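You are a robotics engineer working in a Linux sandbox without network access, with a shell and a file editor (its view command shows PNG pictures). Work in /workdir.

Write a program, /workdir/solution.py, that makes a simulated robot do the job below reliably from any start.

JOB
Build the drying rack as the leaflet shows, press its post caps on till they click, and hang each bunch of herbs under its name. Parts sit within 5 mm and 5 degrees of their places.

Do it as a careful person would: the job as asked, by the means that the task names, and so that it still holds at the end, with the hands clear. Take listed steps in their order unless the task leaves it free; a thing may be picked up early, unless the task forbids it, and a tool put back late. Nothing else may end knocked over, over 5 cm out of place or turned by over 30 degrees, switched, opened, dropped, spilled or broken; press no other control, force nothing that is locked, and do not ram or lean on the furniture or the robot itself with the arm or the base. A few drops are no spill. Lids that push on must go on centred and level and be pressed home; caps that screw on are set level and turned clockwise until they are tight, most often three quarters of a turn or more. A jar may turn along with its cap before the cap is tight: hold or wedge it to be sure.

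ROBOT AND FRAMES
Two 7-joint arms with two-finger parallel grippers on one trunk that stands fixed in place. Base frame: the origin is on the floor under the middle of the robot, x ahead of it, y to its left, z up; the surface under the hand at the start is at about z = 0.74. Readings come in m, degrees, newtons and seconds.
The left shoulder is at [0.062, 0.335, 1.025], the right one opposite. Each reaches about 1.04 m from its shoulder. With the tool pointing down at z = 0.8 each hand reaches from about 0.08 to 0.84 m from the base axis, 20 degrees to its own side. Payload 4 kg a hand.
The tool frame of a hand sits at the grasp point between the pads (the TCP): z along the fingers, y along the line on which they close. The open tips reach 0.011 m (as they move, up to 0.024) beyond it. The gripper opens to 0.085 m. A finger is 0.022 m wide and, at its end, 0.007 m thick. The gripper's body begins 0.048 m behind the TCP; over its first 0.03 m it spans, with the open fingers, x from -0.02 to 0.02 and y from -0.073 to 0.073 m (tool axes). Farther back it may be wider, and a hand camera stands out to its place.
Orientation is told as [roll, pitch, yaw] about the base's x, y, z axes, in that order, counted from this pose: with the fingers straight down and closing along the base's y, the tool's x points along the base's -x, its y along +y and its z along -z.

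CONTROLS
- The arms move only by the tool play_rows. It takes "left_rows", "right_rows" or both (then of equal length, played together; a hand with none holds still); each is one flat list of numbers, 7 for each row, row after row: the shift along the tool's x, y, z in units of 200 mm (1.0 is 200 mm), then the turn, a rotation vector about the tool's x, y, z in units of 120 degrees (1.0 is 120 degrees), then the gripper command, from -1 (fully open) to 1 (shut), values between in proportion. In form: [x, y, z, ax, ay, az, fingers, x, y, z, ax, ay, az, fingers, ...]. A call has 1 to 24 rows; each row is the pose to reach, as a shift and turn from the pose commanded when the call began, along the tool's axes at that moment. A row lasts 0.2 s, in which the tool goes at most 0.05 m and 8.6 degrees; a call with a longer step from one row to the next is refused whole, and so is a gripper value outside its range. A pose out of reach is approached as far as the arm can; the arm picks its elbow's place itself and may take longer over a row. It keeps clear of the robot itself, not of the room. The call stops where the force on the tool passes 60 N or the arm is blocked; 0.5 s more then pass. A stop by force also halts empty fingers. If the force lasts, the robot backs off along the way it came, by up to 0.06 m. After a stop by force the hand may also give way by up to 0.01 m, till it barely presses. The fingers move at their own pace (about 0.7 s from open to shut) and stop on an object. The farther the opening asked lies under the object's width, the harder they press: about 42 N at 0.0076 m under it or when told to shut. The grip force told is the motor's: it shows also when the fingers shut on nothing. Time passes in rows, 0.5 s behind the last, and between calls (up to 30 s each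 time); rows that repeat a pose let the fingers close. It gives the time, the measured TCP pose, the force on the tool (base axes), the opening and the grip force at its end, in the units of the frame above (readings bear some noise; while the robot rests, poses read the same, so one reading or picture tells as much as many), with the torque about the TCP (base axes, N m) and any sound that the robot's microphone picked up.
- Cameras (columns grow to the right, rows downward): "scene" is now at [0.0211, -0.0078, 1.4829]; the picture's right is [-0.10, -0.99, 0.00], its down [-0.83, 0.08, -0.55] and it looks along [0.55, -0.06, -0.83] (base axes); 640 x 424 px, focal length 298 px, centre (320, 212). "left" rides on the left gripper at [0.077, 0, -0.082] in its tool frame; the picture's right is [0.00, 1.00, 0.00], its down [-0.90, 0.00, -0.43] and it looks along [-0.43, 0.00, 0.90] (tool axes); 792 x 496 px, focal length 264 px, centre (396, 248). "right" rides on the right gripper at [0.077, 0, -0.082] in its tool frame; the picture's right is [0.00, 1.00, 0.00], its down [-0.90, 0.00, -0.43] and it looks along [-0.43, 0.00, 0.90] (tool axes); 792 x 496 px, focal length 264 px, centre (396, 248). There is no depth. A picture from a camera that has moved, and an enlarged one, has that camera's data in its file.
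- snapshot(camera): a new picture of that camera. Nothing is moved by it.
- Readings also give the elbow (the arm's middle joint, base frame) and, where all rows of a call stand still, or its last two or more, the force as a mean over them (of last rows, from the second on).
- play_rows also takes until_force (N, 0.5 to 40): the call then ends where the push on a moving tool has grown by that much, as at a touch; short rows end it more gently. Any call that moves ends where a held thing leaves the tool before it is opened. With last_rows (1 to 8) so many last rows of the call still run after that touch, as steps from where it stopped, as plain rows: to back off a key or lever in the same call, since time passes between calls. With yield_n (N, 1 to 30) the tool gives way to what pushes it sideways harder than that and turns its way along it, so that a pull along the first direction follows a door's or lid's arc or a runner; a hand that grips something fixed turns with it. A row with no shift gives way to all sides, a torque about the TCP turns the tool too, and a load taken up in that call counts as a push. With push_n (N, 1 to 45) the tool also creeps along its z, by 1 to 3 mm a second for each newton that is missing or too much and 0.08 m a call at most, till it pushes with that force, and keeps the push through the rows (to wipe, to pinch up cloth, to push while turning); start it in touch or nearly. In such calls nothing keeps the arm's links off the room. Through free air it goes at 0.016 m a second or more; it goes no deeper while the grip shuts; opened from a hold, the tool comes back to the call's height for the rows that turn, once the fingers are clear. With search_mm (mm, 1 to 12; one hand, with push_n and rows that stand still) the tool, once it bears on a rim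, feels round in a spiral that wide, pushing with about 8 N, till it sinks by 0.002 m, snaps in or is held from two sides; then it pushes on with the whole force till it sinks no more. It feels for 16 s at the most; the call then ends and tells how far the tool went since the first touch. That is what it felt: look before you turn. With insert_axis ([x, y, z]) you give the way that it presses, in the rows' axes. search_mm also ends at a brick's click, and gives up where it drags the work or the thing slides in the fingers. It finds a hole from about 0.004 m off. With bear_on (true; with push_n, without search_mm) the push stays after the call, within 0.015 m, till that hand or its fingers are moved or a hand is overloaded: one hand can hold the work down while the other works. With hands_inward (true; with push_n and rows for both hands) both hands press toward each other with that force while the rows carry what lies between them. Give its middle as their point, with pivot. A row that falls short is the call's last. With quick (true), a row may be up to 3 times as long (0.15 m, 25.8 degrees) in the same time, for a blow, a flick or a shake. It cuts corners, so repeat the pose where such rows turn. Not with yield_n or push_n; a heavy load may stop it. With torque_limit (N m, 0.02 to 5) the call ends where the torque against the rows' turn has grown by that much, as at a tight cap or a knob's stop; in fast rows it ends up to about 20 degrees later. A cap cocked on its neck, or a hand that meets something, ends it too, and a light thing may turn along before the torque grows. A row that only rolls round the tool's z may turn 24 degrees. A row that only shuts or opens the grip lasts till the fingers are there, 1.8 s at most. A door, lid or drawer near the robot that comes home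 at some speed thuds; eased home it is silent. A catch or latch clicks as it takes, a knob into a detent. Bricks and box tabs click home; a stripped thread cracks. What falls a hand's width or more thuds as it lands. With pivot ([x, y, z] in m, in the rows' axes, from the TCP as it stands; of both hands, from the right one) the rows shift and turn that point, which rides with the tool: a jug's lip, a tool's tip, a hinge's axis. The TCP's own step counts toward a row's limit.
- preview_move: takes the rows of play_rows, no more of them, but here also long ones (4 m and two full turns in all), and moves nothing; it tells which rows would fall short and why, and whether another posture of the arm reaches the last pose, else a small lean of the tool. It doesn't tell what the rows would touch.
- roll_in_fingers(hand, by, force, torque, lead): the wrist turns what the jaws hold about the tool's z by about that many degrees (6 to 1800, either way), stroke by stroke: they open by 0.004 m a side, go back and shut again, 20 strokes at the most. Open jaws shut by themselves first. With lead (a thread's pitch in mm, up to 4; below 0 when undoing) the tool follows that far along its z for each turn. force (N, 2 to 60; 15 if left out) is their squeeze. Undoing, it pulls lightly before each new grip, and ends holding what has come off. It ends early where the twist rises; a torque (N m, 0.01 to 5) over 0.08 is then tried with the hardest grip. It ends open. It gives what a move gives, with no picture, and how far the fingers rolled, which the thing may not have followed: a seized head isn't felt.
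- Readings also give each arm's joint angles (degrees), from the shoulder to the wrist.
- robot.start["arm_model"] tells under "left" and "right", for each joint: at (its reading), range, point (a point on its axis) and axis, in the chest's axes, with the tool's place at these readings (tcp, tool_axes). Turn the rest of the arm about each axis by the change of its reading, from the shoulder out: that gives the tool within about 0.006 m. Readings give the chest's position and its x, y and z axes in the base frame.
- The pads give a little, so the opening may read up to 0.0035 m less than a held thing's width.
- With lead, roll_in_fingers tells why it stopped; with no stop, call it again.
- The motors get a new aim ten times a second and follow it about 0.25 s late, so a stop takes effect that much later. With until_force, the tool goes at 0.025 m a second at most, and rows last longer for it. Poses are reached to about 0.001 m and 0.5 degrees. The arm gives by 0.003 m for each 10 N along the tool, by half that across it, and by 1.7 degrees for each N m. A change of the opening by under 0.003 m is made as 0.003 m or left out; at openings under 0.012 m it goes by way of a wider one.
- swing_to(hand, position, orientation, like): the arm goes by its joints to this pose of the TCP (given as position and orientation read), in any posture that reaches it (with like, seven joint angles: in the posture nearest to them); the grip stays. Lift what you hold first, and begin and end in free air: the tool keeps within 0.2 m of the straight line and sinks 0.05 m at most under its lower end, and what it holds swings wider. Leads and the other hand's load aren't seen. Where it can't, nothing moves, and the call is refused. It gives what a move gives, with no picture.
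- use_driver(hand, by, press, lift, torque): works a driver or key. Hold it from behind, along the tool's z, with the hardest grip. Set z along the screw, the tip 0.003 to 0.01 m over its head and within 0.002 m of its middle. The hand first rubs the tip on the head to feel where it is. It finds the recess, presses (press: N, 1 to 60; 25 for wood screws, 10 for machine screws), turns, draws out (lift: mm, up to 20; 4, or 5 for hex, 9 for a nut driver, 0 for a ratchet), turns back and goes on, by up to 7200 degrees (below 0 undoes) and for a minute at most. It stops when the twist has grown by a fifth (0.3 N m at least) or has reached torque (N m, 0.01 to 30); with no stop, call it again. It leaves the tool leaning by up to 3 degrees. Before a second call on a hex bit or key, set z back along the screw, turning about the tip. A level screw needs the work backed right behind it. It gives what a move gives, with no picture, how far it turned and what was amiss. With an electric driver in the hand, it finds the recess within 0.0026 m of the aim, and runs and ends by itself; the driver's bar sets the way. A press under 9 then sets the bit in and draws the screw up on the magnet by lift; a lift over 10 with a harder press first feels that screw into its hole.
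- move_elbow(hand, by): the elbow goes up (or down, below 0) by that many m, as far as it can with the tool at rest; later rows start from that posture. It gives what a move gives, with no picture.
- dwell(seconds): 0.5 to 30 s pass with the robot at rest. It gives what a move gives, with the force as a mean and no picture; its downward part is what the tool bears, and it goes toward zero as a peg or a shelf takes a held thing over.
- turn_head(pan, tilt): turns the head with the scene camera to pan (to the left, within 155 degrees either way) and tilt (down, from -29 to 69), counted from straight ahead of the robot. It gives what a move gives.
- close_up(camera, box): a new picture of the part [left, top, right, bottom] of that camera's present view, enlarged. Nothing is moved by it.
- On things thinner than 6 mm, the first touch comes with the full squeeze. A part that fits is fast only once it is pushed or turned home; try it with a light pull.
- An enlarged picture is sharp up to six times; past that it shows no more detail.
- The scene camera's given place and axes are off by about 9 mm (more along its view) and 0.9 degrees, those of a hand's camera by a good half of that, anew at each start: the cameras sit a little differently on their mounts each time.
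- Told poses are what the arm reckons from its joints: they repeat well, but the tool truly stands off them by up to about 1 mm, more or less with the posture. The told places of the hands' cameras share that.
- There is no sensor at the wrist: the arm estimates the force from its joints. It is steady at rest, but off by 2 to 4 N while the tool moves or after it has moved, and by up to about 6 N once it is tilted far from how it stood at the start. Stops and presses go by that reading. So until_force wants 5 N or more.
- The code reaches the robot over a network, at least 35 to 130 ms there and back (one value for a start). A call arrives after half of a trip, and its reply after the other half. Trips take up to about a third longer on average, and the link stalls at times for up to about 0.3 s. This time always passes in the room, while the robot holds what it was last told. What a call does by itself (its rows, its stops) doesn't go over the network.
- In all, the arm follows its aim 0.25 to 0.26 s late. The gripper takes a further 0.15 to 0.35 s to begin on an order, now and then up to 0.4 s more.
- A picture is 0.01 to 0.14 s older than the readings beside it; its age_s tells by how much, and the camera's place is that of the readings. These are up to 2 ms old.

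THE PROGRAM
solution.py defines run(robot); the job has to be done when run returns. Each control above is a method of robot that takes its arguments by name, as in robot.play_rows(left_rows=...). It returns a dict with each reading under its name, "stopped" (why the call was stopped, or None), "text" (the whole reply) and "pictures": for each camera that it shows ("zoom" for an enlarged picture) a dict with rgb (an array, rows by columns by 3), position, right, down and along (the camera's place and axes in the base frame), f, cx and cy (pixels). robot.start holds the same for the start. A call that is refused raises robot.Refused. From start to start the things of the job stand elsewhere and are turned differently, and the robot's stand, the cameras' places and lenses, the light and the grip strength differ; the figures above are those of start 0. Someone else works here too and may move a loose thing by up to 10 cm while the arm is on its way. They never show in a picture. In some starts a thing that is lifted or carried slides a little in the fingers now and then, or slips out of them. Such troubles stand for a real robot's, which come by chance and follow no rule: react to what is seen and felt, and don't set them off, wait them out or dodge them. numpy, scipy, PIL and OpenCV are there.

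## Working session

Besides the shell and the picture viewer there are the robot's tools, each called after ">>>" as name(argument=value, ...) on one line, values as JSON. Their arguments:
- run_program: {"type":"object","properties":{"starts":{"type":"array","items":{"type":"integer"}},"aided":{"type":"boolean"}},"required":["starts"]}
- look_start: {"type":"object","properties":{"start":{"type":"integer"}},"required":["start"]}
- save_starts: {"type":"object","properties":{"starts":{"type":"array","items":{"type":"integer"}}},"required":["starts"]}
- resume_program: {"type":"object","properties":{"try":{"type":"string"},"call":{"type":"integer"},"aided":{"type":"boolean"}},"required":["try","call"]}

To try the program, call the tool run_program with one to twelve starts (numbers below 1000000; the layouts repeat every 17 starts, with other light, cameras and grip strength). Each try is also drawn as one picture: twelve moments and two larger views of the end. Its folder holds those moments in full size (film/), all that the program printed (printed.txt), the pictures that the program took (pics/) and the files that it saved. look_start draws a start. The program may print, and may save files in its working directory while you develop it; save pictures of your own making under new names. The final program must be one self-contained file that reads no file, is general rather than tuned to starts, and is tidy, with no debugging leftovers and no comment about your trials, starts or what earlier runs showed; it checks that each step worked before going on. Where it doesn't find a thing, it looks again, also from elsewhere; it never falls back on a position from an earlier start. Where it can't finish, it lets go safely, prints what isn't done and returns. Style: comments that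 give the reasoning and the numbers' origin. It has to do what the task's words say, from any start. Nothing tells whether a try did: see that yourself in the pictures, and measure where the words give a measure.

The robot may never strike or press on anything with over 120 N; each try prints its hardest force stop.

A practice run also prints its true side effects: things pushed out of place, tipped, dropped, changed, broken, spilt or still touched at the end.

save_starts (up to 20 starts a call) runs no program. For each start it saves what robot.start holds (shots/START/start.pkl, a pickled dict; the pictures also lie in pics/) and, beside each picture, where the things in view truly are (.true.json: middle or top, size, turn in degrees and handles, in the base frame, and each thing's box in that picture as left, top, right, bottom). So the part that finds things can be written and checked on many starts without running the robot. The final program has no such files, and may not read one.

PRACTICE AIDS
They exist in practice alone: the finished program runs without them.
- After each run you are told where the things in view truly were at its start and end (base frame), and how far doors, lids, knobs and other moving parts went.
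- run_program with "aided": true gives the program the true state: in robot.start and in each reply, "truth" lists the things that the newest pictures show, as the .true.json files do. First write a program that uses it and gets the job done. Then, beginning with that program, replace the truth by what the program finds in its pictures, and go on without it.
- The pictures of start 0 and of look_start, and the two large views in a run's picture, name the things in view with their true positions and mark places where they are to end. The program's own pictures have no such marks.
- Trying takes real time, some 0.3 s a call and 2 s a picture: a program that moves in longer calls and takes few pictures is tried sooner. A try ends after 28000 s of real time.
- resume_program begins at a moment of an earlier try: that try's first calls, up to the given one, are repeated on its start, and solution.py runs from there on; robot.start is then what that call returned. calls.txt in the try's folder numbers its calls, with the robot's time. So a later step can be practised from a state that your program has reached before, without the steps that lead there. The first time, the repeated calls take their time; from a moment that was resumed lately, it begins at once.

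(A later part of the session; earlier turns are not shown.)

```bash
cd /workdir; cat src/70_handling.py src/75_site.py src/76_rack.py
```

```text
# ---------------------------------------------------------------- looking about, taking and laying down

class Grasp:
    """A hand's way to take a part: grip is the part's pose in the tool frame, and opening how
    wide the fingers come down."""

    def __init__(self, hand, grip, width, opening, cost):
        self.hand, self.grip, self.width, self.opening, self.cost = hand, grip, width, opening, cost

    def approach(self, T):
        tool = T @ inv(self.grip)
        return [tool @ shift(z=-0.08), tool]


class Handler:
    """Moves the hands about the table, and loose parts with them."""

    def __init__(self, robot):
        self.body = Body(robot)
        self.hands, self.bench, self.surveyed = self.body.hands, Bench(self.body), False

    def free_hands(self):
        return [hand for hand in self.hands if not hand.load]

    def park(self, hand, poses=()):
        """Takes a hand back beside its shoulder, or further out if the other is to pass near by."""
        T = hand.parks[any(np.linalg.norm((U - hand.parks[0])[:2, 3]) < 0.35 for U in poses)]
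        if apart(hand.tool, T)[0] > 0.02:
            hand.travel([T], self.bench.obstacles(arm=hand.other))

    def travel(self, hand, poses):
        """Takes a hand to the first of some poses, with the other one out of its way."""
        try:
            self.park(hand.other, poses)
        except NoWay:
            self.park(hand)
            self.park(hand.other, poses)
        hand.travel(poses, self.bench.obstacles(arm=hand.other))

    # ---- looking

    def viewpoints(self, hand, target, directions, distance, obstacles):
        """The best few poses from which a hand's camera looks at target along one of these
        directions, as (cost, hand, pose). Each direction comes with a cost of its own."""
        options = []
        for direction, cost in sorted(directions, key=lambda d: d[1]):
            if options and min(o[0] for o in options) < cost + 1.5:
                break
            right = unit(np.cross(direction, Z + 0.01 * X))
            eye = pose(target - distance * direction, np.array([right, np.cross(direction, right), direction]).T)
            for roll in (0, 90, 180, 270):
                # The target goes 10 degrees above the picture's middle, clear of the fingers.
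                tool = eye @ turn(Z, roll) @ turn(X, -10) @ inv(hand.camera.on_tool)
                if obstacles.gap(placed(hand.bulk(OPEN), tool))[0] > 0.025:
                    options.append((cost + hand.ease([tool], obstacles), hand, tool))
        return [option for option in options if np.isfinite(option[0])]

    def point_camera(self, viewpoints, alone=False):
        """Goes to the best viewpoint that a way leads to. Returns the camera, or None."""
        for _, hand, tool in sorted(viewpoints, key=lambda option: option[0])[:4]:
            try:
                if alone:
                    self.travel(hand, [tool])
                else:
                    hand.travel([tool], self.bench.obstacles(arm=hand.other))
            except NoWay:
                continue
            if not hand.load and hand.width < OPEN - 0.005:
                hand.fingers(OPEN)
            return hand.camera
        return None

    def visit(self, target, directions, distance):
        """Brings a hand's camera, a free one's if there is one, to look at target along one of these
        directions, the earlier the better. Returns the camera, or None if no hand can."""
        ranked = [(direction, 0.4 * rank) for rank, direction in enumerate(unit(directions))]
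        return self.point_camera([option for hand in self.free_hands() or self.hands
                                  for option in self.viewpoints(hand, target, ranked, distance, self.bench.obstacles())], True)

    def overlook(self, point, distance=0.33):
        """A view from above of the table about a point, or None."""
        out = unit(np.r_[point[:2], 0])
        camera = self.visit(np.r_[point[:2], self.bench.level], [lean * out - Z for lean in (0, 0.3, 0.6, 1.0)], distance)
        return camera and camera.look()

    def survey(self):
        """Finds the table and the kit. Each hand looks twice, turned half round in between, which
        shows up how its camera sits on it."""
        bench = self.bench
        bench.parts.clear()
        self.body.call("turn_head", pan=0, tilt=50)
        lo, hi = bench.sketch(self.body.scene.look())
        views = []
        for ahead, aside, up, attitude in ((0.09, 0.28, 0.33, DOWN), (0.2, 0.25, 0.32, turn(Z, 180) @ DOWN @ turn(Y, 25))):
            for hand in self.hands[::-1]:
                place = shift(lo[0] + ahead, (lo[1] + hi[1]) / 2 + aside * hand.side, TABLE + up)
                hand.travel([place @ attitude], bench.obstacles(arm=hand.other))
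                views.append(hand.camera.look())
        bench.take_stock(views)
        self.recover(views)
        bench.furnish(views)
        self.surveyed = True

    def recover(self, views=()):
        """Looks for the parts that are missing, first where one was last and then all over the table."""
        bench = self.bench
        cells = bench.plan.point(np.argwhere(bench.top))
        lo, hi = cells.min(0), cells.max(0)
        points = [lo + (hi - lo) * (u, v, 0) for u in (0.2, 0.6) for v in (0.15, 0.5, 0.85)]
        if bench.last_seen is not None:
            points = [bench.last_seen] + sorted(points, key=lambda p: np.linalg.norm(p - bench.last_seen))
        views = list(views)
        for point in points:
            if not bench.missing():
                return
            view = self.overlook(point)
            if view:
                views.append(view)
                bench.search(views[-3:], tumbled=True)
        if bench.missing():
            raise Trouble("not found: " + ", ".join(kind.name for kind in bench.missing()))

    # ---- taking

    def grasps(self, part, T, hands, onward=([],), building=False, slide=(), among=None, enough=4):
        """The best few ways to take a part that lies at T and to carry on with it: straight on
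        through the poses slide, or after a free move through any one of the lists in onward.
        among are the obstacles about it, if other than the present ones."""
        obstacles, options = among or self.bench.obstacles([part]), []
        beyond = self.bench.obstacles([part] + [p for p in self.bench.parts if p.seat and part.kind is BASE])
        for grip, width, cost in HOLDS[part.kind].grips(T, self.bench.level, building):
            for slack in (6 * MM, 3 * MM):
                grasp = Grasp(None, grip, width, width + 2 * slack, 0)
                gap = obstacles.gap(placed(hand_balls(grasp.opening), straight(grasp.approach(T), 0.01))).min()
                if gap > 3 * MM:
                    break
            if gap < 1 * MM:
                continue
            cost += 2 * max(0, 1 - gap / (8 * MM)) + (slack < 6 * MM) / 2
            before = grasp.approach(T) + [U @ inv(grip) for U in slide]
            for chain in onward:
                tools = [U @ inv(grip) for U in chain]
                loaded = tools or before[2:]
                if not loaded or beyond.gap(placed(hand_balls(width + 6 * MM), straight(loaded, 0.01))).min() > 1 * MM:
                    stretches = [hand.chain.stretch(before + tools) for hand in hands]
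                    options += [(cost + 20 * max(0, stretch - 0.85), hand, grasp, before, tools, cost)
                                for hand, stretch in zip(hands, stretches) if stretch < 0.99]
        found, takes, failed = [], {}, part.tried if T is part.T else []
        for _, hand, grasp, before, tools, cost in sorted(options, key=lambda option: option[0]):
            if (hand, grasp) not in takes:
                takes[hand, grasp] = hand.ways(before, obstacles)
            first, strain = takes[hand, grasp]
            if len(first):
                second, more = hand.ways(tools, beyond) if tools else (first, strain)
                total = (strain + np.linalg.norm(first - hand.q, axis=1) / 300)[:, None] + more + cdist(first, second) / 150
                if total.size:
                    # What has failed on this part before is tried last.
                    cost += sum(1.5 + 2 * (stride(grip, grasp.grip, 0.01, 5) < 1) for other, grip in failed if other is hand)
                    cost += 2 * building * part.balked.count(hand)
                    found.append(Grasp(hand, grasp.grip, grasp.width, grasp.opening, cost + total.min()))
            if len(found) >= enough * (1 + 2 * len(failed + part.balked)):
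                break
        return sorted(found, key=lambda grasp: grasp.cost)

    def within_reach(self, part, without=(), also=()):
        """Whether a hand can take a part, without some others and with also some (boxes, pose) about it."""
        return bool(self.grasps(part, part.T, self.hands, among=self.bench.obstacles([part, *without], also=also), enough=1))

    def hemmed_in(self, mover, T):
        """The parts that can be taken now, but no longer once mover lies at T."""
        return [p for p in self.bench.near(mover.kind, T, 0.04) if p is not mover
                and not self.within_reach(p, [mover], [(mover.kind.bulk, T)]) and self.within_reach(p)]

    def check(self, hand, part, felt=False):
        """Makes sure from a close picture that a part lies where it should."""
        corners = apply(part.T, part.kind.corners)
        if not self.bench.confirm(part, [hand.camera.look(np.vstack([corners - 0.015, corners + 0.015]))], felt):
            self.bench.lose(part)
            raise Trouble(f"the {part.kind.name} is not where it lay")

    def take(self, part, grasp, then=None):
        """Shuts the fingers on a part, with a look before and after. then are the tool's poses
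        that are to follow; by default the part is lifted."""
        hand, name = grasp.hand, part.kind.name
        part.tried.append((hand, grasp.grip))
        approach = grasp.approach(part.T)
        self.travel(hand, approach + (then or [shift(z=0.05) @ approach[-1]]))
        hand.fingers(grasp.opening)
        self.check(hand, part)
        if stride(part.T @ inv(grasp.grip), approach[-1], 0.015, 15) > 1:
            part.tried.pop()
            raise Trouble(f"the {name} does not lie as it seemed to")
        # The grip that was planned, but level and at the right height for the part as it now lies.
        grip = min((g for g, _, _ in HOLDS[part.kind].grips(part.T, self.bench.level)), key=lambda g: stride(g, grasp.grip, 0.01, 10))
        tool = part.T @ inv(grip)
        try:
            hand.follow([tool @ shift(z=-0.045), tool @ shift(z=-0.035)], 0.02)
            if hand.feel(tool[:3, 3] - hand.tool[:3, 3], 9, 3.5 * MM):
                raise Trouble(f"the fingers met something on their way to the {name}")
            hand.hone(tool, tolerance=0.6 * MM)
            hand.fingers(grasp.width - 8 * MM)  # that far under its width gives the full squeeze
            note("took", name, hand.width / MM, float(hand.read("finger_force")), hand.read("wrist_force"))  # dev
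            if not -5 * MM < hand.width - grasp.width < 3 * MM:
                raise Trouble(f"the fingers missed the {name}")
            self.check(hand, part, felt=True)
        except Trouble:
            hand.fingers(max(grasp.opening, hand.width + 6 * MM) if hand.opening < grasp.opening else grasp.opening)
            hand.go(tool @ shift(z=-0.08))
            if part in self.bench.parts:
                self.check(hand, part)
            raise
        hand.load, hand.grip, hand.gripped = part, inv(hand.tool) @ part.T, hand.width
        if then is None:
            hand.go(shift(z=0.05) @ hand.tool, 0.015)

    # ---- laying down

    def free_places(self, part, keep_off):
        """Poses in which a part can lie well clear of the others and of the cells keep_off,
        as it lies now or in its usual rest, those nearest to the robot's easy reach first."""
        bench, kind = self.bench, part.kind
        taken = ~bench.top | bench.covered(bench.resting([part]), 0) | keep_off
        room = (distance_transform_edt(~taken) * bench.plan.cell).astype(np.float32)
        own, own_yaw = kind.lie(part.T)
        places = []
        for rest, yaw in itertools.product([r for r in kind.rests if r is own or r is kind.rests[0]], range(0, 360, 30)):
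            T = turn(Z, own_yaw + yaw) @ rest
            least = cv2.erode(room, centred(kind, bench.plan.cell).outline(kind, T).astype(np.uint8))[::6, ::6]
            for index in np.argwhere(least > 12 * MM):
                p = bench.plan.point(6 * index, bench.level)
                cost = np.linalg.norm((p - part.middle) * (1, 1, 0)) + abs(p[0] - 0.5) + 10 * max(0, 0.03 - least[tuple(index)])
                places.append((cost, pose(p) @ T))
        return [T for _, T in sorted(places, key=lambda place: place[0])]

    def put_down(self, hand, T):
        part = hand.load
        tool = T @ inv(hand.grip)
        self.travel(hand, [shift(z=0.05) @ tool, tool])
        if not hand.feel(-0.035 * Z, 9, 3.5 * MM):  # it may have slid lower in the fingers
            hand.feel(-0.0155 * Z, 6)
        hand.let_go()
        part.T, part.tried, part.fittings = T, [], 0
        self.check(hand, part)

    def lay_aside(self, part, onward=([],), later=0, keep_off=False):
        """Moves a part to a free place from which it can be built in by way of onward (or just
        be taken again, if that has no poses) once that many of the rack's seats are filled.
        If a neighbour leaves the fingers no room, that one is moved instead."""
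        bench = self.bench
        holder = next((hand for hand in self.hands if hand.load is part), None)
        if not holder and not self.within_reach(part):
            for other in bench.near(part.kind, part.T, 0.06):
                if other is not part and self.within_reach(part, [other]) and self.within_reach(other):
                    return self.lay_aside(other, keep_off=keep_off | bench.covered([part], 0.04))
            raise NoWay(f"no hand can get at the {part.kind.name}")
        obstacles, among = bench.obstacles(), bench.obstacles([part], also=bench.reserved[:later])
        tried, best = [], (np.inf, None, None)
        for T in self.free_places(part, keep_off):
            if any(stride(T, U, 0.06, 20) < 1 for U in tried):
                continue
            tried.append(T)
            down, grasp = [shift(z=0.05) @ T, T], None
            if holder:
                tools = [U @ inv(holder.grip) for U in down]
                clear = obstacles.gap(placed(hand_balls(holder.width + 0.01), tools)).min() > 4 * MM
                cost = holder.ease(tools, obstacles) if clear else np.inf
            else:
                grasp = next(iter(self.grasps(part, part.T, self.free_hands(), [down], enough=2)), None)
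                cost = grasp.cost if grasp else np.inf
            if cost < best[0]:
                again = self.grasps(part, T, self.hands, onward, any(onward), among=among, enough=2)
                if again and cost + again[0].cost < best[0] and not self.hemmed_in(part, T):
                    best = cost + again[0].cost, T, grasp
            # Moves that cost about 2 each are easy ones; the longer the search, the less choosy.
            if best[0] < 4.5 + len(tried) / 15 or len(tried) > 200:
                break
        cost, T, grasp = best
        if T is None:
            raise NoWay(f"there is no place to lay the {part.kind.name} aside")
        note("aside", part.kind.name, len(tried), cost, apply(T, part.kind.middle))  # dev
        if grasp:
            self.take(part, grasp)
        self.put_down(holder or grasp.hand, T)


# ---------------------------------------------------------------- where the rack is built

FACING = -90  # the heading of the rack's x when its front faces the robot


def unfitness(x, y, yaw, shoulders, margin):
    """How far a place of the base is from being fit for building, in metres; 0 if it is. With
    its fingers down a hand gets the rail over the posts up to 0.69 m from its shoulder, and with
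    them level it needs 0.5 m of room before the pegs."""
    reach = np.max([np.hypot(x - s[0], y - s[1]) for s in shoulders], axis=0)
    return (np.maximum(0, reach - 0.69 + margin) + np.maximum(0, 0.5 + margin - x)
            + np.maximum(0, np.radians(np.abs(wrap(yaw - FACING)) - 15) * 0.3 + 3 * margin))


def slide_path(bench, base, shoulders):
    """Poses along which the base can slide to a fit place, over as little as may be of the other
    parts. It is the cheapest way through a lattice of places (9 mm) and headings (5 degrees)."""
    (x, y), yaw = base.T[:2, 3], heading(base.T[:, 0])
    plan, every = bench.plan, 3
    # Costs per cell covered: the rail is soon lifted, other parts are best given a wide berth.
    rails, others = ([p for p in bench.loose() if (p.kind is RAIL) == rail] for rail in (True, False))
    touch = 1.0 * bench.covered(others, 4 * MM)
    costs = 50.0 * ~bench.top + touch + 0.005 * bench.covered(others, 0.018) + 0.002 * bench.covered(rails, 6 * MM)
    swing = wrap(FACING - yaw)
    yaws = yaw + 5 * np.arange(np.floor(min(swing, 0) / 5) - 3, np.ceil(max(swing, 0) / 5) + 4)
    start = np.rint(plan.index((x, y))).astype(int)
    rows, columns = (np.unique(np.clip(s + every * np.arange(*span), s % every, n - 1 - (n - 1 - s) % every))
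                     for s, span, n in zip(start, ((-42, 10), (-24, 25)), plan.shape))
    stamps = [centred(BASE, plan.cell).outline(BASE, turn(Z, a)).astype(np.float32) for a in yaws]
    cost, touch = (np.array([cv2.filter2D(m, -1, stamp)[np.ix_(rows, columns)] for stamp in stamps]) for m in (costs, touch))
    cost += 1 + 30 * (touch > 0.5)
    nodes = np.arange(cost.size).reshape(cost.shape)
    tails, heads, lengths = [], [], []
    for step in itertools.product((-1, 0, 1), repeat=3):
        if step > (0, 0, 0):
            a, b = (nodes[tuple(slice(max(0, s * d), n + min(0, s * d)) for d, n in zip(step, nodes.shape))].ravel() for s in (1, -1))
            tails, heads = tails + [a], heads + [b]
            lengths.append(np.linalg.norm(step) * (cost.flat[a] + cost.flat[b]) / 2)
    graph = csr_matrix((np.concatenate(lengths), (np.concatenate(tails), np.concatenate(heads))), shape=(cost.size,) * 2)
    first = nodes[np.abs(yaws - yaw).argmin(), np.searchsorted(rows, start[0]), np.searchsorted(columns, start[1])]
    total, before = dijkstra(graph, False, first, True)
    grid = np.meshgrid(yaws, x + (rows - start[0]) * plan.cell, y + (columns - start[1]) * plan.cell, indexing="ij")
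    node = np.argmin(total + 5 * cost.ravel() + 1e5 * unfitness(grid[1], grid[2], grid[0], shoulders, 0.01).ravel())
    way = [node]
    while way[-1] != first:
        way.append(before[way[-1]])
    way = np.array([g.flat[way[::-1]] for g in grid]).T
    way[1:-1] = (way[:-2] + way[1:-1] + way[2:]) / 3
    return [shift(px, py, base.T[2, 3]) @ turn(Z, a) for a, px, py in way]


class Rack:
    """The base with what has been built on it."""

    def __init__(self, bench):
        self.bench, self.seats = bench, leaflet()
        self.astray = False  # whether it may have moved since it was last seen

    @property
    def base(self):
        return self.bench.of(BASE)[0]

    @property
    def T(self):
        return self.base.T

    def built(self):
        return [p for p in self.bench.parts if p.seat]

    def open_seats(self):
        return [seat for seat in self.seats if seat not in [p.seat for p in self.bench.parts]]

    def undone(self):
        """The seats that are open, or whose cap has yet to click."""
        done = [p.seat for p in self.built() if p.clicked or p.kind is not CAP]
        return [seat for seat in self.seats if seat not in done]

    def stands_at(self, T):
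        self.base.T, self.astray = T, False
        for part in self.built():
            part.T = T @ part.seat.T
        self.reserve(T)

    def reserve(self, T):
        """Marks the room of a finished rack at T, with some to spare: the keys may push it back."""
        spare = np.array([(-8, -8, -8), (8, 20, 8)]) * MM
        self.bench.reserved = [(seat.kind.bulk + spare, T @ seat.T) for seat in self.seats]

    def ways_in(self, seat, site=None):
        """A part's course for each way round that it fits its seat."""
        site = self.T if site is None else site
        return [[site @ T @ turned for T in seat.course()] for turned in seat.turns]

    def seats_for(self, part):
        """The seats that a loose part may still take."""
        if part.kind is not BUNCH:
            return [seat for seat in self.open_seats() if seat.kind is part.kind]
        # Each label has its herb's colour. Pairing all six at once cancels how much paler the labels are.
        bunches, weights = self.bench.of(BUNCH), (0.7, 1, 2)
        unlike = cdist(np.array([b.colour for b in bunches]) * weights, self.bench.of(RAIL)[0].colour * weights, "sqeuclidean")
        return [self.seats[-6:][linear_sum_assignment(unlike)[1][bunches.index(part)]]]

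    def shapes_besides(self, kinds=(BASE, POST, SCREEN, RAIL), parts=()):
        """All that may hide these kinds of its parts, and these other parts."""
        return self.bench.shapes([p for p in [self.base] + self.built() if p.kind in kinds] + list(parts))

    def guess(self, T, mm, kinds=(BASE, POST, SCREEN, RAIL), about=None):
        """The guess that it stands level within some mm of T, going by the edges of these kinds
        of parts. With points given in about, it turns about them, and since its joints have play,
        only the edges within 70 mm of them count, unless they all belong to one part."""
        pieces = [(p.kind.shape, p.seat.T if p.seat else np.eye(4)) for p in [self.base] + self.built() if p.kind in kinds]
        T = pose(T[:3, 3]) @ turn(Z, heading(T[:, 0]))
        sigma = spread((mm, mm, 0.8), (0.15, 0.15, mm / 3))
        if about is None:
            return Guess(Shape.joined(pieces), T, sigma, T)
        near = None if kinds == (RAIL,) else lambda points: cdist(points, about).min(1) < 0.07
        return Guess(Shape.joined(pieces), T, sigma, T @ pose(about.mean(0)), near)

    def holds(self, part, seat, views, cameras=None):
        """Whether these views show a part in a seat, within the job's 5 mm and 5 degrees. A bunch
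        is free to swing and twist on its peg. An empty seat matches up to 0.4 of the edges by chance."""
        home, free = self.T @ seat.T, seat.kind is BUNCH
        guess = Guess(seat.kind.shape, home, spread(2, (4, 4, 10) if free else 1.5), home)
        joint = self.guess(self.T, 1.5, seat.hosts, seat.joints)
        fit([guess, joint], [copy.copy(view) for view in views], self.shapes_besides(seat.hosts, [part]), cameras)
        off, angle = apart(joint.T @ seat.T, guess.T)
        note("holds", seat.name, guess.share, guess.shown, joint.share, untwist(inv(joint.T @ seat.T) @ guess.T) / spread(1, 1))  # dev
        show(views, [guess, joint], self.shapes_besides(seat.hosts, [part]))  # dev
        return guess.share > 0.5 and off < 4.5 * MM and angle < (15 if free else 5)

    def find(self, view):
        """Its pose in a view, or None: first near where it was, then up to 0.12 m from there. The bare
        base matches by up to 0.6 when it has moved along its length, so it has to match better;
        with screens, many edges lie between like tones and about half are found."""
        others, tries = self.shapes_besides() + self.bench.carried(), []
        sure = np.interp(len(self.built()), (0, 2, 5), (0.72, 0.55, 0.46))
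        for reach, yaws, enough in ((0, (0,), sure), (0.02, (-5, 0, 5), sure), (0.12, (-16, -8, 0, 8, 16), 0.46)):
            steps = np.arange(-reach, reach + MM, 0.02)
            for x, y, yaw in itertools.product(steps, steps, yaws):
                tries.append(self.guess(shift(x, y) @ self.T @ turn(Z, yaw), 6.0))
                fit(tries[-1:], [view], others)
            best = self.guess(max(tries, key=lambda guess: guess.score).T, 1.5)
            fit([best], [view], others)
            note("rack", reach, best.share, best.shown, untwist(inv(self.T) @ best.T) / spread(1, 1))  # dev
            show([view], [best], others)  # dev
            if best.share > enough and best.shown > 40:
                return best.T
        return None
```

```bash
cd /workdir; cat src/78_fitting.py
```

```text
# ---------------------------------------------------------------- putting a part into its seat

Match = namedtuple("Match", "part rack eye score")  # guesses that were fitted together
# The pads fix a part's place across them; along them it may have turned and slid.
SLIPS = [turn(Y, angle) for angle in (0, 5, -5, 10, -10, 15, -15, 20, -20)] + [pose(6 * MM * way) for way in (-X, -Z, X, Z)]


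class Fitting:
    """A held part on its way into its seat, turned one of the ways that it fits.

    The rack slides on the table at about 4 N, less than the arm can feel, and a part may turn in
    the fingers. So every step is judged from pictures that show the part and the rack together,
    in which the cameras' errors cancel. watcher is the other hand's camera, looking on from the side."""

    def __init__(self, rack, hand, seat, turned):
        self.rack, self.hand, self.seat, self.turned, self.part = rack, hand, seat, turned, hand.load
        self.tips = apply(inv(seat.before(seat.depth) @ turned), seat.joints)  # where the part meets the rack
        self.watcher, self.drift = None, None  # drift corrects the watcher's place in its present posture
        self.first_grip, self.random = hand.grip, np.random.default_rng(0)

    @property
    def way(self):
        return self.rack.T[:3, :3] @ self.seat.way

    def tool(self, short):
        """The hand's pose with the part that far short of home."""
        return self.rack.T @ self.seat.before(short) @ self.turned @ inv(self.hand.grip)

    def course(self):
        return [self.rack.T @ T @ self.turned @ inv(self.hand.grip) for T in self.seat.course()]

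    def offsets(self, short=0.0):
        """From each tip to where it belongs with the part that far short of home."""
        return apply(self.tool(short) @ self.hand.grip, self.tips) - apply(self.hand.tool @ self.hand.grip, self.tips)

    @property
    def short(self):
        return np.max(self.offsets() @ self.way)

    def clear(self):
        """Whether the hand stays off the rack and the other parts with the grip as it is."""
        balls = placed(hand_balls(self.hand.width + 6 * MM), straight(self.course(), 0.01))
        return self.rack.bench.obstacles().gap(balls).min() > 0

    def ease(self):
        """What it costs the arm to go this way in; infinite if it can't."""
        return self.hand.ease(self.course(), self.rack.bench.obstacles()) if self.clear() else np.inf

    # ---- measuring

    def views(self, T):
        """Both cameras' views of the joints and of the part at T."""
        centres = np.vstack([apply(self.rack.T, self.seat.joints), apply(T, self.tips), apply(T @ inv(self.hand.grip), 0.015 * Z)])
        points = (centres[:, None] + 0.04 * np.vstack([np.eye(3), -np.eye(3)])).reshape(-1, 3)
        return [camera.look(points) for camera in (self.hand.camera, self.watcher) if camera]

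    def joint(self, T, mm):
        """The guess for the rack. Its parts have play, so only those at the joint count."""
        return self.rack.guess(T, mm, self.seat.hosts, self.seat.joints)

    def eye(self, drift, mm=0.3):
        """The guess for the watcher's drift: within that many mm of this, or of none."""
        return Guess(None, np.eye(4) if drift is None else drift, spread(mm, 0.15 * mm), np.eye(4))

    def measure(self, mm, pushed=0.0):
        """Finds the grip and the rack anew. The rack's place is known to some mm, unless it has
        been pushed along. Edges have false rests, so the fit starts over from whatever may have
        happened, and a new result counts if it is clearly better."""
        hand, others = self.hand, self.rack.shapes_besides(self.seat.hosts)
        joints = self.seat.joints  # dev
        views = self.views(hand.tool @ hand.grip)
        was, pads = hand.tool @ hand.grip, hand.tool @ shift(z=0.015)
        drifting, shifts = (1.0, 20) if self.drift is None else (0.3, 10)
        roll = 4.0 if self.part.kind is BUNCH else 0.7  # its round neck rolls between the pads

        def fitted(held, rack, eye, slid=0.8, turned=1.0):
            part = Guess(self.part.kind.shape, held, spread((slid, 0.6, slid), (roll, turned, 0.7)), pads)
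            fit([part, rack], [copy.copy(view) for view in views], others, {self.watcher: eye})
            return Match(part, rack, eye, part.score + rack.score - np.sum((eye.T[:3, 3] / (3 * MM)) ** 2))

        def better(new, old):
            return new.score > old.score + 1 + 0.1 * abs(old.score)

        best = fitted(was, self.joint(self.rack.T, mm), self.eye(self.drift, drifting))
        for moved in np.arange(0, pushed + 4 * MM, 5 * MM):
            other = fitted(was, self.joint(pose(moved * self.way) @ self.rack.T, 4.0), self.eye(self.drift, drifting))
            best = other if better(other.rack, best.rack) else best
        for _ in range(3):
            for slip in SLIPS:
                other = fitted(pads @ slip @ inv(pads) @ was, self.joint(best.rack.T, mm), self.eye(best.eye.T), 2.0, 2.5)
                best = other if better(other.part, best.part) and other.score > best.score else best
            if not self.watcher or self.short < self.seat.depth + 2 * MM:
                break
            # The two arms may disagree by some mm. One camera then matches only the part and the
            # other only the rack, till the rack and the watcher are shifted together.
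            unshifted = best
            for move in self.random.normal(scale=2.5 * MM, size=(shifts, 3)):
                drift = pose(move @ views[1].T[:3, :3]) @ best.eye.T
                other = fitted(best.part.T, self.joint(pose(move) @ best.rack.T, 1.5), self.eye(drift, 1.0))
                best = other if other.score > best.score + 3 else best
            if best.score < unshifted.score + 8:
                break
            note("shifted", unshifted.score, best.score)  # dev
        part, rack, eye, _ = fitted(best.part.T, self.joint(best.rack.T, 1.0), self.eye(best.eye.T))
        note("measure", len(views), part.share, rack.share, rack.shown, untwist(inv(pads) @ part.T @ inv(was) @ pads) / spread(1, 1),  # dev
             untwist(inv(self.rack.T @ pose(joints.mean(0))) @ rack.T @ pose(joints.mean(0))) / spread(1, 1), untwist(eye.T)[:3] / MM)  # dev
        show(views, [part, rack], others, self.watcher, eye)  # dev
        if part.share < 0.42:
            raise Trouble(f"the {self.part.kind.name} can't be made out in the fingers")
        hand.grip, self.drift = inv(hand.tool) @ part.T, eye.T
        if rack.share > 0.35:
            self.rack.stands_at(rack.T)
        elif rack.shown > 15 or self.short < self.seat.depth + 0.025:  # further off, the joint may be out of view
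            raise Astray("the rack is not where it stood")

    # ---- moving

    def hone(self, short):
        self.hand.hone(self.tool(short), apply(self.hand.grip, self.tips))

    def aim(self):
        """Brings the part to 4 mm before the joint, in line with it."""
        depth = self.seat.depth
        self.measure(2.0)
        for gap in (0.012, 0.004, 0.004):
            if not self.clear() or apart(self.first_grip, self.hand.grip)[1] > 25:
                raise Trouble(f"the {self.part.kind.name} sits too askew in the fingers")
            self.hone(depth + gap)
            self.measure(0.7)
            note("aim", gap / MM, self.offsets(depth + gap).ravel() / MM)  # dev
            if np.linalg.norm(self.offsets(depth + gap), axis=1).max() < 1 * MM:
                break
        self.hone(depth + 0.004)

    def push(self, short):
        """Pushes on till the part is that far short of home. A stop after some progress may be
        mere friction. The long way down the posts goes faster."""
        for _ in range(5):
            before = self.short
            far = before - short > 0.06
            move = self.offsets(short + 0.01 * far).mean(0) @ self.way * self.way
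            stopped = self.hand.feel(move, 7, 5 * MM if far else 1.5 * MM)
            if (not stopped and not far) or before - self.short < 2.5 * MM:
                break
        note("pushed", short / MM, self.short / MM, self.hand.read("wrist_force"))  # dev

    def reach(self, short, slack):
        """Pushes and looks till the part is within slack of that far from home, and tells whether
        it got there. Pushing 2 mm further takes up the play of the posts, where there is a stop to meet."""
        for _ in range(3):
            before = self.short
            self.push(short - 2 * MM * (not self.seat.drop))
            self.measure(0.7, pushed=(before - self.short) * (self.way[2] > -0.5))
            note("reach", short / MM, self.short / MM, self.offsets().ravel() / MM)  # dev
            if self.short < short + slack:
                return True
            if self.short > min(before - 1 * MM, self.seat.depth - 2 * MM):
                break
        return False

    def insert(self):
        """Tries once to get the part home, and tells whether it is. The first push is short, so
        that a miss shifts the rack by less than a centimetre."""
        self.aim()
        entered = self.reach(self.seat.depth - self.seat.entry, 3 * MM)
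        if not entered and self.part.kind is POST:  # its foot has 0.4 mm of room, finer than one camera can tell
            self.hand.grope(self.way)
            self.measure(1.5)
            note("groped", self.short / MM, self.offsets().ravel() / MM)  # dev
            entered = self.short < self.seat.depth - 5 * MM
        return entered and (self.short < self.seat.slack or self.reach(0, self.seat.slack))

    def withdraw(self, move):
        """Draws the part straight back by as much as this move goes back."""
        self.hand.go(pose(min(0, move @ self.way) * self.way) @ self.hand.tool, 0.006)

    def complete(self):
        """Gets the part home and lets it go. After a miss it is drawn back to 15 mm before the joint.
        A hand that gives up goes back as far as it came, since its measures can't be trusted then."""
        hand, start = self.hand, self.hand.tool
        try:
            for _ in range(4):
                if self.insert():
                    break
                self.withdraw(self.offsets(self.seat.depth + 0.015).mean(0))
            else:
                raise Trouble(f"{self.seat.name} won't go home")
        except Trouble:
            if not hand.emptied:
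                self.withdraw((start - hand.tool)[:3, 3])
            raise
        if self.part.kind is BUNCH:
            hand.go(shift(z=-self.seat.drop) @ hand.tool, 0.004)
        hand.let_go()

    def holds(self):
        """Whether the part has stayed in its seat without the hand."""
        return self.rack.holds(self.part, self.seat, self.views(self.rack.T @ self.seat.T @ self.turned), {self.watcher: self.eye(self.drift)})
```

```bash
cd /workdir; cat src/80_build.py; cat dev/build.py; ls dev
```

```text
# ---------------------------------------------------------------- building

class Builder(Handler):
    """Does the leaflet's steps."""

    def __init__(self, robot):
        super().__init__(robot)
        self.rack = Rack(self.bench)
        self.sited = False
        self.roomy = None  # the rack's pose at which every loose part was last known to stay in reach

    def set_aside(self, part, site=None, keep_off=False):
        seats = self.rack.seats_for(part)
        self.lay_aside(part, self.rack.ways_in(seats[0], site), self.rack.seats.index(seats[-1]), keep_off)

    def free_both(self):
        for hand in self.hands:
            if hand.load:
                self.set_aside(hand.load)

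    # ---- the base

    def find_front(self):
        """Looks for the pale lettering on the long side of the base that faces the robot more."""
        base = self.rack.base
        if base.T[:3, 1] @ base.middle < 0:
            base.T = base.T @ turn(Z, 180)
        for _ in range(2):
            camera = self.visit(apply(base.T, (0, -0.055, 0.009)), [base.T[:3, 1] - steep * Z for steep in (1, 1.7, 2.5)], 0.2)
            if camera:
                x, z = np.meshgrid(np.arange(-45, 45, 0.5), np.arange(4, 15, 0.5))
                points = apply(base.T, np.column_stack([x.ravel(), np.full(x.size, -55), z.ravel()]) * MM)
                light = colours([camera.look(points)], points, self.bench.shapes([base]))[:, 0]
                if np.isfinite(light).mean() > 0.4:
                    contrast = np.ptp(np.nanpercentile(light, (30, 95)))
                    note("lettering", contrast)  # dev
                    base.T, base.checked = base.T @ turn(Z, 0 if contrast > 0.4 else 180), True
                    return
            base.T = base.T @ turn(Z, 180)
        raise Trouble("neither long side of the base can be seen")

    def place_base(self):
        """Slides the base to where both arms can build on it, with its front to the robot. Once
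        it has been there, it is left unless it is 7 mm further off than that."""
        shoulders = [hand.chain.shoulder for hand in self.hands]
        for _ in range(12):
            base = self.rack.base
            if not base.checked:
                self.find_front()
            if unfitness(*base.T[:2, 3], heading(base.T[:, 0]), shoulders, -0.007 * self.sited) == 0:
                self.sited = True
                return self.rack.stands_at(base.T)
            path = slide_path(self.bench, base, shoulders)
            swept = np.any([self.bench.plan.outline(BASE, T, 2 * MM) for T in straight(path, 0.01, 3)], axis=0)
            held = [hand.load for hand in self.hands if hand.load]
            in_way = [p for p in held if p.kind is not RAIL] + [p for p in self.bench.loose() if (self.bench.covered([p], 0) & swept).any()]
            in_way = in_way or self.hemmed_in(base, path[-1])
            note("path", len(path), path[-1][:2, 3], heading(path[-1][:, 0]), [p.kind.name for p in in_way])  # dev
            if in_way or not self.slide(base, path):
                if not in_way + held:
                    raise NoWay("no hand can slide the base")
                self.clear_away(min(in_way + held, key=lambda p: p.kind is RAIL), path[-1], binary_dilation(swept, iterations=3))
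        raise NoWay("the base does not get to its place")

    def clear_away(self, part, site, swept):
        """Takes a part out of the base's way. The long rail seldom has a place to go before the
        posts are off the table, so one hand keeps it till then."""
        self.rack.reserve(site)
        if part.kind is RAIL and len(self.free_hands()) == 2:
            for hand in self.hands:
                for grasp in self.grasps(part, part.T, [hand])[:1]:
                    return self.take(part, grasp)
        with suppress(NoWay):  # failing that, it will have to be moved once more
            return self.set_aside(part, site, swept)
        self.lay_aside(part, keep_off=swept)

    def slide(self, base, path):
        """Draws the base along as much of the path as one grip allows, since it is too heavy to be
        lifted by one end. Tells whether a free hand could."""
        for share in (1, 0.7, 0.45, 0.25):
            stretch = [shift(z=1 * MM) @ T for T in path[:max(2, round(share * len(path)))]]
            grasps = self.grasps(base, base.T, self.free_hands(), slide=stretch)
            if grasps:
                break
        else:
            return False
        hand, planned = grasps[0].hand, base.T
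        self.take(base, grasps[0], [T @ inv(grasps[0].grip) for T in stretch])
        try:
            if apart(planned, base.T)[0] < 5 * MM:
                hand.follow([T @ inv(hand.grip) for T in stretch + [shift(z=-1 * MM) @ stretch[-1]]], 0.008, 2.0)
        finally:
            hand.let_go()
            self.rack.stands_at(base.T)
        base.tried.clear()
        self.find_rack()
        return True

    def find_rack(self):
        """Looks at the rack from before and above."""
        target = apply(self.rack.T, (0, 0, 0.08 if self.rack.built() else 0))
        out = unit(target * (1, 1, 0))
        for slopes_down in ((1.0, 1.7, 0.6), (3.0, 0.4)):
            camera = self.visit(target, [out - steep * Z for steep in slopes_down], 0.33)
            T = camera and self.rack.find(camera.look())
            if T is not None:
                return self.rack.stands_at(T)
        if not self.rack.built():
            self.bench.lose(self.rack.base)
        raise Trouble("the rack can't be found")

    def make_room(self):
        """Moves the parts that no hand could get at once the rack stands beside them."""
        if self.roomy is not None and stride(self.roomy, self.rack.T, 0.012, 4) < 1:
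            return
        roomy = self.rack.T
        for part in self.bench.loose():
            if not self.within_reach(part, also=self.bench.reserved[:self.rack.seats.index(self.rack.seats_for(part)[-1])]):
                try:
                    self.set_aside(part)
                except NoWay:  # there may be a way once a hand is free or other parts are gone
                    roomy = None
        self.roomy = roomy

    # ---- building a part in

    def watch(self, fitting):
        """Brings the other hand's camera to a side view of the joint, if that hand is free and
        can get there. A held part slips in the plane of the pads, which is best seen face on;
        30 degrees off that, the holes show too."""
        hand, seat = fitting.hand, fitting.seat
        steps = hand.chain.trace(hand.q, straight(fitting.course() + [fitting.tool(0) @ shift(z=-0.07)]))[0][:, 0]
        obstacles = self.bench.obstacles(balls=hand.balls(steps[::2]).reshape(-1, 4))
        joints = apply(self.rack.T, seat.joints - 5 * MM * seat.way)
        holder = placed(hand_balls(hand.width), fitting.tool(seat.depth))[0]
        options = []
        for azimuth, steep in itertools.product(range(0, 360, 15), (0.2, 0.5, 0.9)):
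            direction = unit(turn(Z, azimuth)[:3, 0] - steep * Z)
            eye = joints.mean(0) - 0.27 * direction
            covered = behind(holder, joints, eye).any() or any(
                hidden(shape.boxes, apply(inv(T), joints), apply(inv(T), eye)).any() for shape, T in self.bench.shapes())
            if not covered and direction @ fitting.way > 0.1:
                off = np.degrees(np.arccos(abs(direction @ hand.tool[:3, 1])))
                edge_on = max(0, 0.5 - direction @ fitting.way) * (seat.kind is BUNCH)  # its loop has to show open
                options.append((direction, ((off - 30) / 20) ** 2 + (edge_on / 0.2) ** 2))
        if not hand.other.load and options:
            fitting.watcher = self.point_camera(self.viewpoints(hand.other, joints.mean(0), options, 0.27, obstacles))
        note("watch", len(options), fitting.watcher and (inv(self.rack.T) @ fitting.watcher.place())[:3, 2])  # dev

    def build_in(self, fitting):
        hand, seat = fitting.hand, fitting.seat
        self.travel(hand, fitting.course())
        self.watch(fitting)
        T = fitting.watcher and self.rack.find(fitting.watcher.look())
        if T is not None and stride(self.rack.T, T, 0.008, 3) > 1:
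            self.rack.stands_at(T)
            raise Trouble("the rack has been moved")
        try:
            fitting.complete()
        except Trouble:
            if hand.load and not hand.emptied:
                raise
            hand.load = None  # it may have slipped into its seat
        if not fitting.holds() and not self.sits(fitting.part, seat):
            self.bench.lose(fitting.part)
            raise Trouble(f"{seat.name} did not stay in its place")
        fitting.part.seat = seat
        self.rack.stands_at(self.rack.T)

    def sits(self, part, seat):
        """Whether a close look of its own shows a part in a seat. It is tried from both sides of
        the front, and the rack is found anew in between."""
        for side in (-1, 1):
            part.T = self.rack.T @ seat.T
            corners = apply(part.T, seat.kind.corners)
            directions = [self.rack.T[:3, :3] @ (aside * side, 1, -steep) for steep in (0.4, 0.8) for aside in (0.4, 0.15)]
            camera = self.visit(part.middle, directions, 0.25)
            if camera and self.rack.holds(part, seat, [camera.look(np.vstack([corners - 0.05, corners + 0.05]))]):
                return True
            with suppress(Trouble):
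                self.find_rack()
        return False

    def press_on(self, cap):
        """Presses down a cap that stands on its post. The shut fingers bear flat on it, with their
        tips or their side, so that the rack isn't pushed sideways. Push fits take up to 30 N."""
        dome = pose(apply(self.rack.T @ cap.seat.T, CAP_HEIGHT * MM * Z))
        touches = DOWN @ shift(z=-tip_reach(0)), turn(Y, -89) @ shift(0.011, 0, 0.012 - tip_reach(0))
        courses = [[shift(z=up) @ dome @ turn(Z, yaw) @ touch for up in (0.04, -0.005)]
                   for yaw in range(0, 360, 30) for touch in touches]
        obstacles = self.bench.obstacles([cap])
        options = [(hand.ease(course, obstacles), hand, course) for hand in self.hands for course in courses
                   if obstacles.gap(placed(hand_balls(0), course)).min() > 8 * MM]
        for _, hand, course in sorted(options, key=lambda option: option[0])[:4]:
            note("press", hand.name, _, course[0][:3, 2])  # dev
            with suppress(NoWay):
                hand.fingers(0)
                self.travel(hand, course)
                hand.hone(shift(z=0.012) @ course[-1], tolerance=1 * MM)
                cap.clicked = hand.press(-Z, 35)
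                hand.go(course[0])
                break
        if not cap.clicked:
            self.find_rack()
            if not self.sits(cap, cap.seat):
                self.bench.lose(cap)
            raise Trouble(f"{cap.seat.name} has not clicked")

    def offer(self, hand, seat):
        """Builds in the part that a hand holds, or else lays it down to be taken anew."""
        part = hand.load
        if hand.other.load:
            with suppress(NoWay):  # its camera is wanted, but it can be done without
                return self.set_aside(hand.other.load)
        fitting = min((Fitting(self.rack, hand, seat, turned) for turned in seat.turns), key=Fitting.ease)
        part.fittings += 1
        if part.fittings <= 2 and np.isfinite(fitting.ease()):
            return self.build_in(fitting)
        part.balked.append(hand)
        self.set_aside(part)

    def fetch(self, seat):
        """Takes the handiest part for a seat, or first lays one where it can be taken the right way."""
        parts = [p for p in self.bench.loose() if seat in self.rack.seats_for(p)]
        options = [(grasp, part) for part in parts
                   for grasp in self.grasps(part, part.T, self.free_hands(), self.rack.ways_in(seat), True)[:1]]
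        grasp, part = min(options, key=lambda option: option[0].cost, default=(None, None))
        if grasp and len(part.tried) < 3:
            note("fill", seat.name, grasp.hand.name, grasp.cost, part.middle)  # dev
            return self.take(part, grasp)
        if len(self.free_hands()) < 2:
            return self.free_both()
        for part in sorted(parts, key=lambda p: len(p.tried)):
            with suppress(NoWay):
                return self.set_aside(part)
        raise NoWay(f"no hand can get at {seat.name}")

    def advance(self):
        """Does whatever comes next, going by how things stand."""
        for hand in self.hands:
            if hand.emptied:
                part, hand.load = hand.load, None
                part.T = hand.tool @ hand.grip
                self.bench.lose(part)
        if not self.surveyed:
            self.survey()
        self.recover()
        if self.rack.astray:
            self.find_rack()
        seat = self.rack.undone()[0]
        if not self.rack.built():
            self.place_base()
        elif len(self.rack.built()) < 5:  # it may have been moved; a screen will cover the grips on it
            with suppress(NoWay):
                self.place_base()
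        for hand in self.hands:
            if hand.load and seat in self.rack.seats_for(hand.load):
                return self.offer(hand, seat)
        if seat.kind is not POST:
            self.free_both()
        for part in self.rack.built():
            if part.seat is seat:
                return self.press_on(part)
        self.make_room()
        self.fetch(seat)

    def inspect(self):
        """Looks the finished rack over from the front. A part that this view leaves in doubt gets
        a closer look, and if it isn't there, its seat is open again."""
        target, back = apply(self.rack.T, (0, 0, 0.16)), self.rack.T[:3, 1]
        camera = self.visit(target, [back - steep * Z for steep in (0.4, 0.7, 0.2)], 0.35)
        views = [camera.look(apply(self.rack.T, list(itertools.product((-0.17, 0.17), (-0.06, 0.06), (0, 0.3)))))] if camera else []
        T = self.rack.find(views[0]) if views else None
        if T is None:
            self.find_rack()
        else:
            self.rack.stands_at(T)
        for part in self.rack.built():
            if not self.rack.holds(part, part.seat, views) and not self.sits(part, part.seat):
                self.bench.lose(part)
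                raise Trouble(f"{part.seat.name} has left its place")

    def work(self):
        """Fills the seats one by one. After a mishap the next step starts from what is then seen."""
        steps, mishap = Counter(), "the parts can't be taken the right way round"
        while True:
            checkpoint(self)  # dev
            undone = tuple(self.rack.undone())
            steps[undone[:1]] += 1
            if steps[undone[:1]] > 16:  # a seat takes two or three steps if all goes well
                raise Trouble(mishap)
            try:
                if not undone:
                    return self.inspect()
                self.advance()
            except Trouble as trouble:
                note("TROUBLE", trouble)  # dev
                mishap = str(trouble)
                self.rack.astray |= isinstance(trouble, Astray)

    def stand_down(self):
        """Lays down whatever the hands hold, and takes them clear of the rack."""
        for hand in self.hands:
            with suppress(Trouble):
                if hand.load:
                    self.lay_aside(hand.load)
            with suppress(Trouble):
                if hand.load:  # no free place is in reach, so it goes down where it is
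                    hand.feel((self.bench.level - hand.tool[2, 3]) * Z, 6, 4 * MM)
                    hand.let_go()
        for hand in self.hands + self.hands[:1]:  # the first may have to wait for the second
            with suppress(Trouble):
                self.park(hand)


def run(robot):
    builder = Builder(robot)
    try:
        builder.work()
        print("The rack is built and the herbs are hung.")
    except Trouble as trouble:
        print(f"Gave up: {trouble}. Not done: " + (", ".join(seat.name for seat in builder.rack.undone()) or "the last check") + ".")
    builder.stand_down()
"""build.py clean | dev [stop=N] [resume=runs/X/state_N.pkl] [extra.py]"""
import sys,glob,re,os
src=''.join(open(f).read() for f in sorted(glob.glob('/workdir/src/[0-9]*.py')))
if sys.argv[1]=='clean':
    src=''.join(l for l in src.splitlines(True) if not l.rstrip().endswith('# dev')).rstrip()+'\n'
    assert 'note(' not in src and 'checkpoint' not in src
else:
    cfg={}
    for f in sys.argv[2:]:
        if f.startswith('stop='): cfg['stop']=int(f[5:])
        elif f.startswith('troubles='): cfg['troubles']=int(f[9:])
        elif f.startswith('hook='): cfg['hook']=os.path.abspath(f[5:])
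        elif f.startswith('resume='): cfg['resume']=os.path.abspath(f[7:]); assert os.path.exists(cfg['resume'])
        else: src+='\n\n'+open(f).read()
    src+=f'\n\n_CFG={cfg}\n'+open('/workdir/dev/state.py').read()+open('/workdir/dev/tail.py').read()
compile(src,'solution.py','exec')
open('/workdir/solution.py','w').write(src); print(len(src.splitlines()),'lines')
b.sh
ba.pkl
ba.py
ba2.py
ba3.py
build.py
cmp_b.py
cmp_m.py
e1.py
e2.py
e3.py
ed.py
f.sh
hook1.py
load.py
mini.py
models0.py
mont.py
n.sh
names.py
o.sh
old_fit.py
old_shape.py
ortho.py
pad.py
pic.py
replay.py
s1.pkl
s10.pkl
s12.pkl
s13.pkl
s7.pkl
s9.pkl
show.py
src_backup_013
src_backup_016
src_backup_020
src_backup_023
src_backup_026
src_backup_027
src_backup_030
state.py
states.txt
stats.py
t_as.py
t_as2.py
t_b.py
t_c.py
t_cap.py
t_cf.py
t_cf2.py
t_e.py
t_e2.py
t_e3.py
t_elbow.py
t_h.py
t_holds.py
t_k.py
t_k2.py
t_k3.py
t_key.py
t_kin.py
t_l.py
t_lab.py
t_m.py
t_map.py
t_p2.py
t_pad.py
t_pad2.py
t_pad3.py
t_pad4.py
t_pad5.py
t_park.py
t_plan.py
t_pr.py
t_reach.py
t_sim.py
t_st.py
t_sv.py
t_sw.py
t_w.py
t_way.py
t_why.py
tail.py
truth.py
x_survey.py
```

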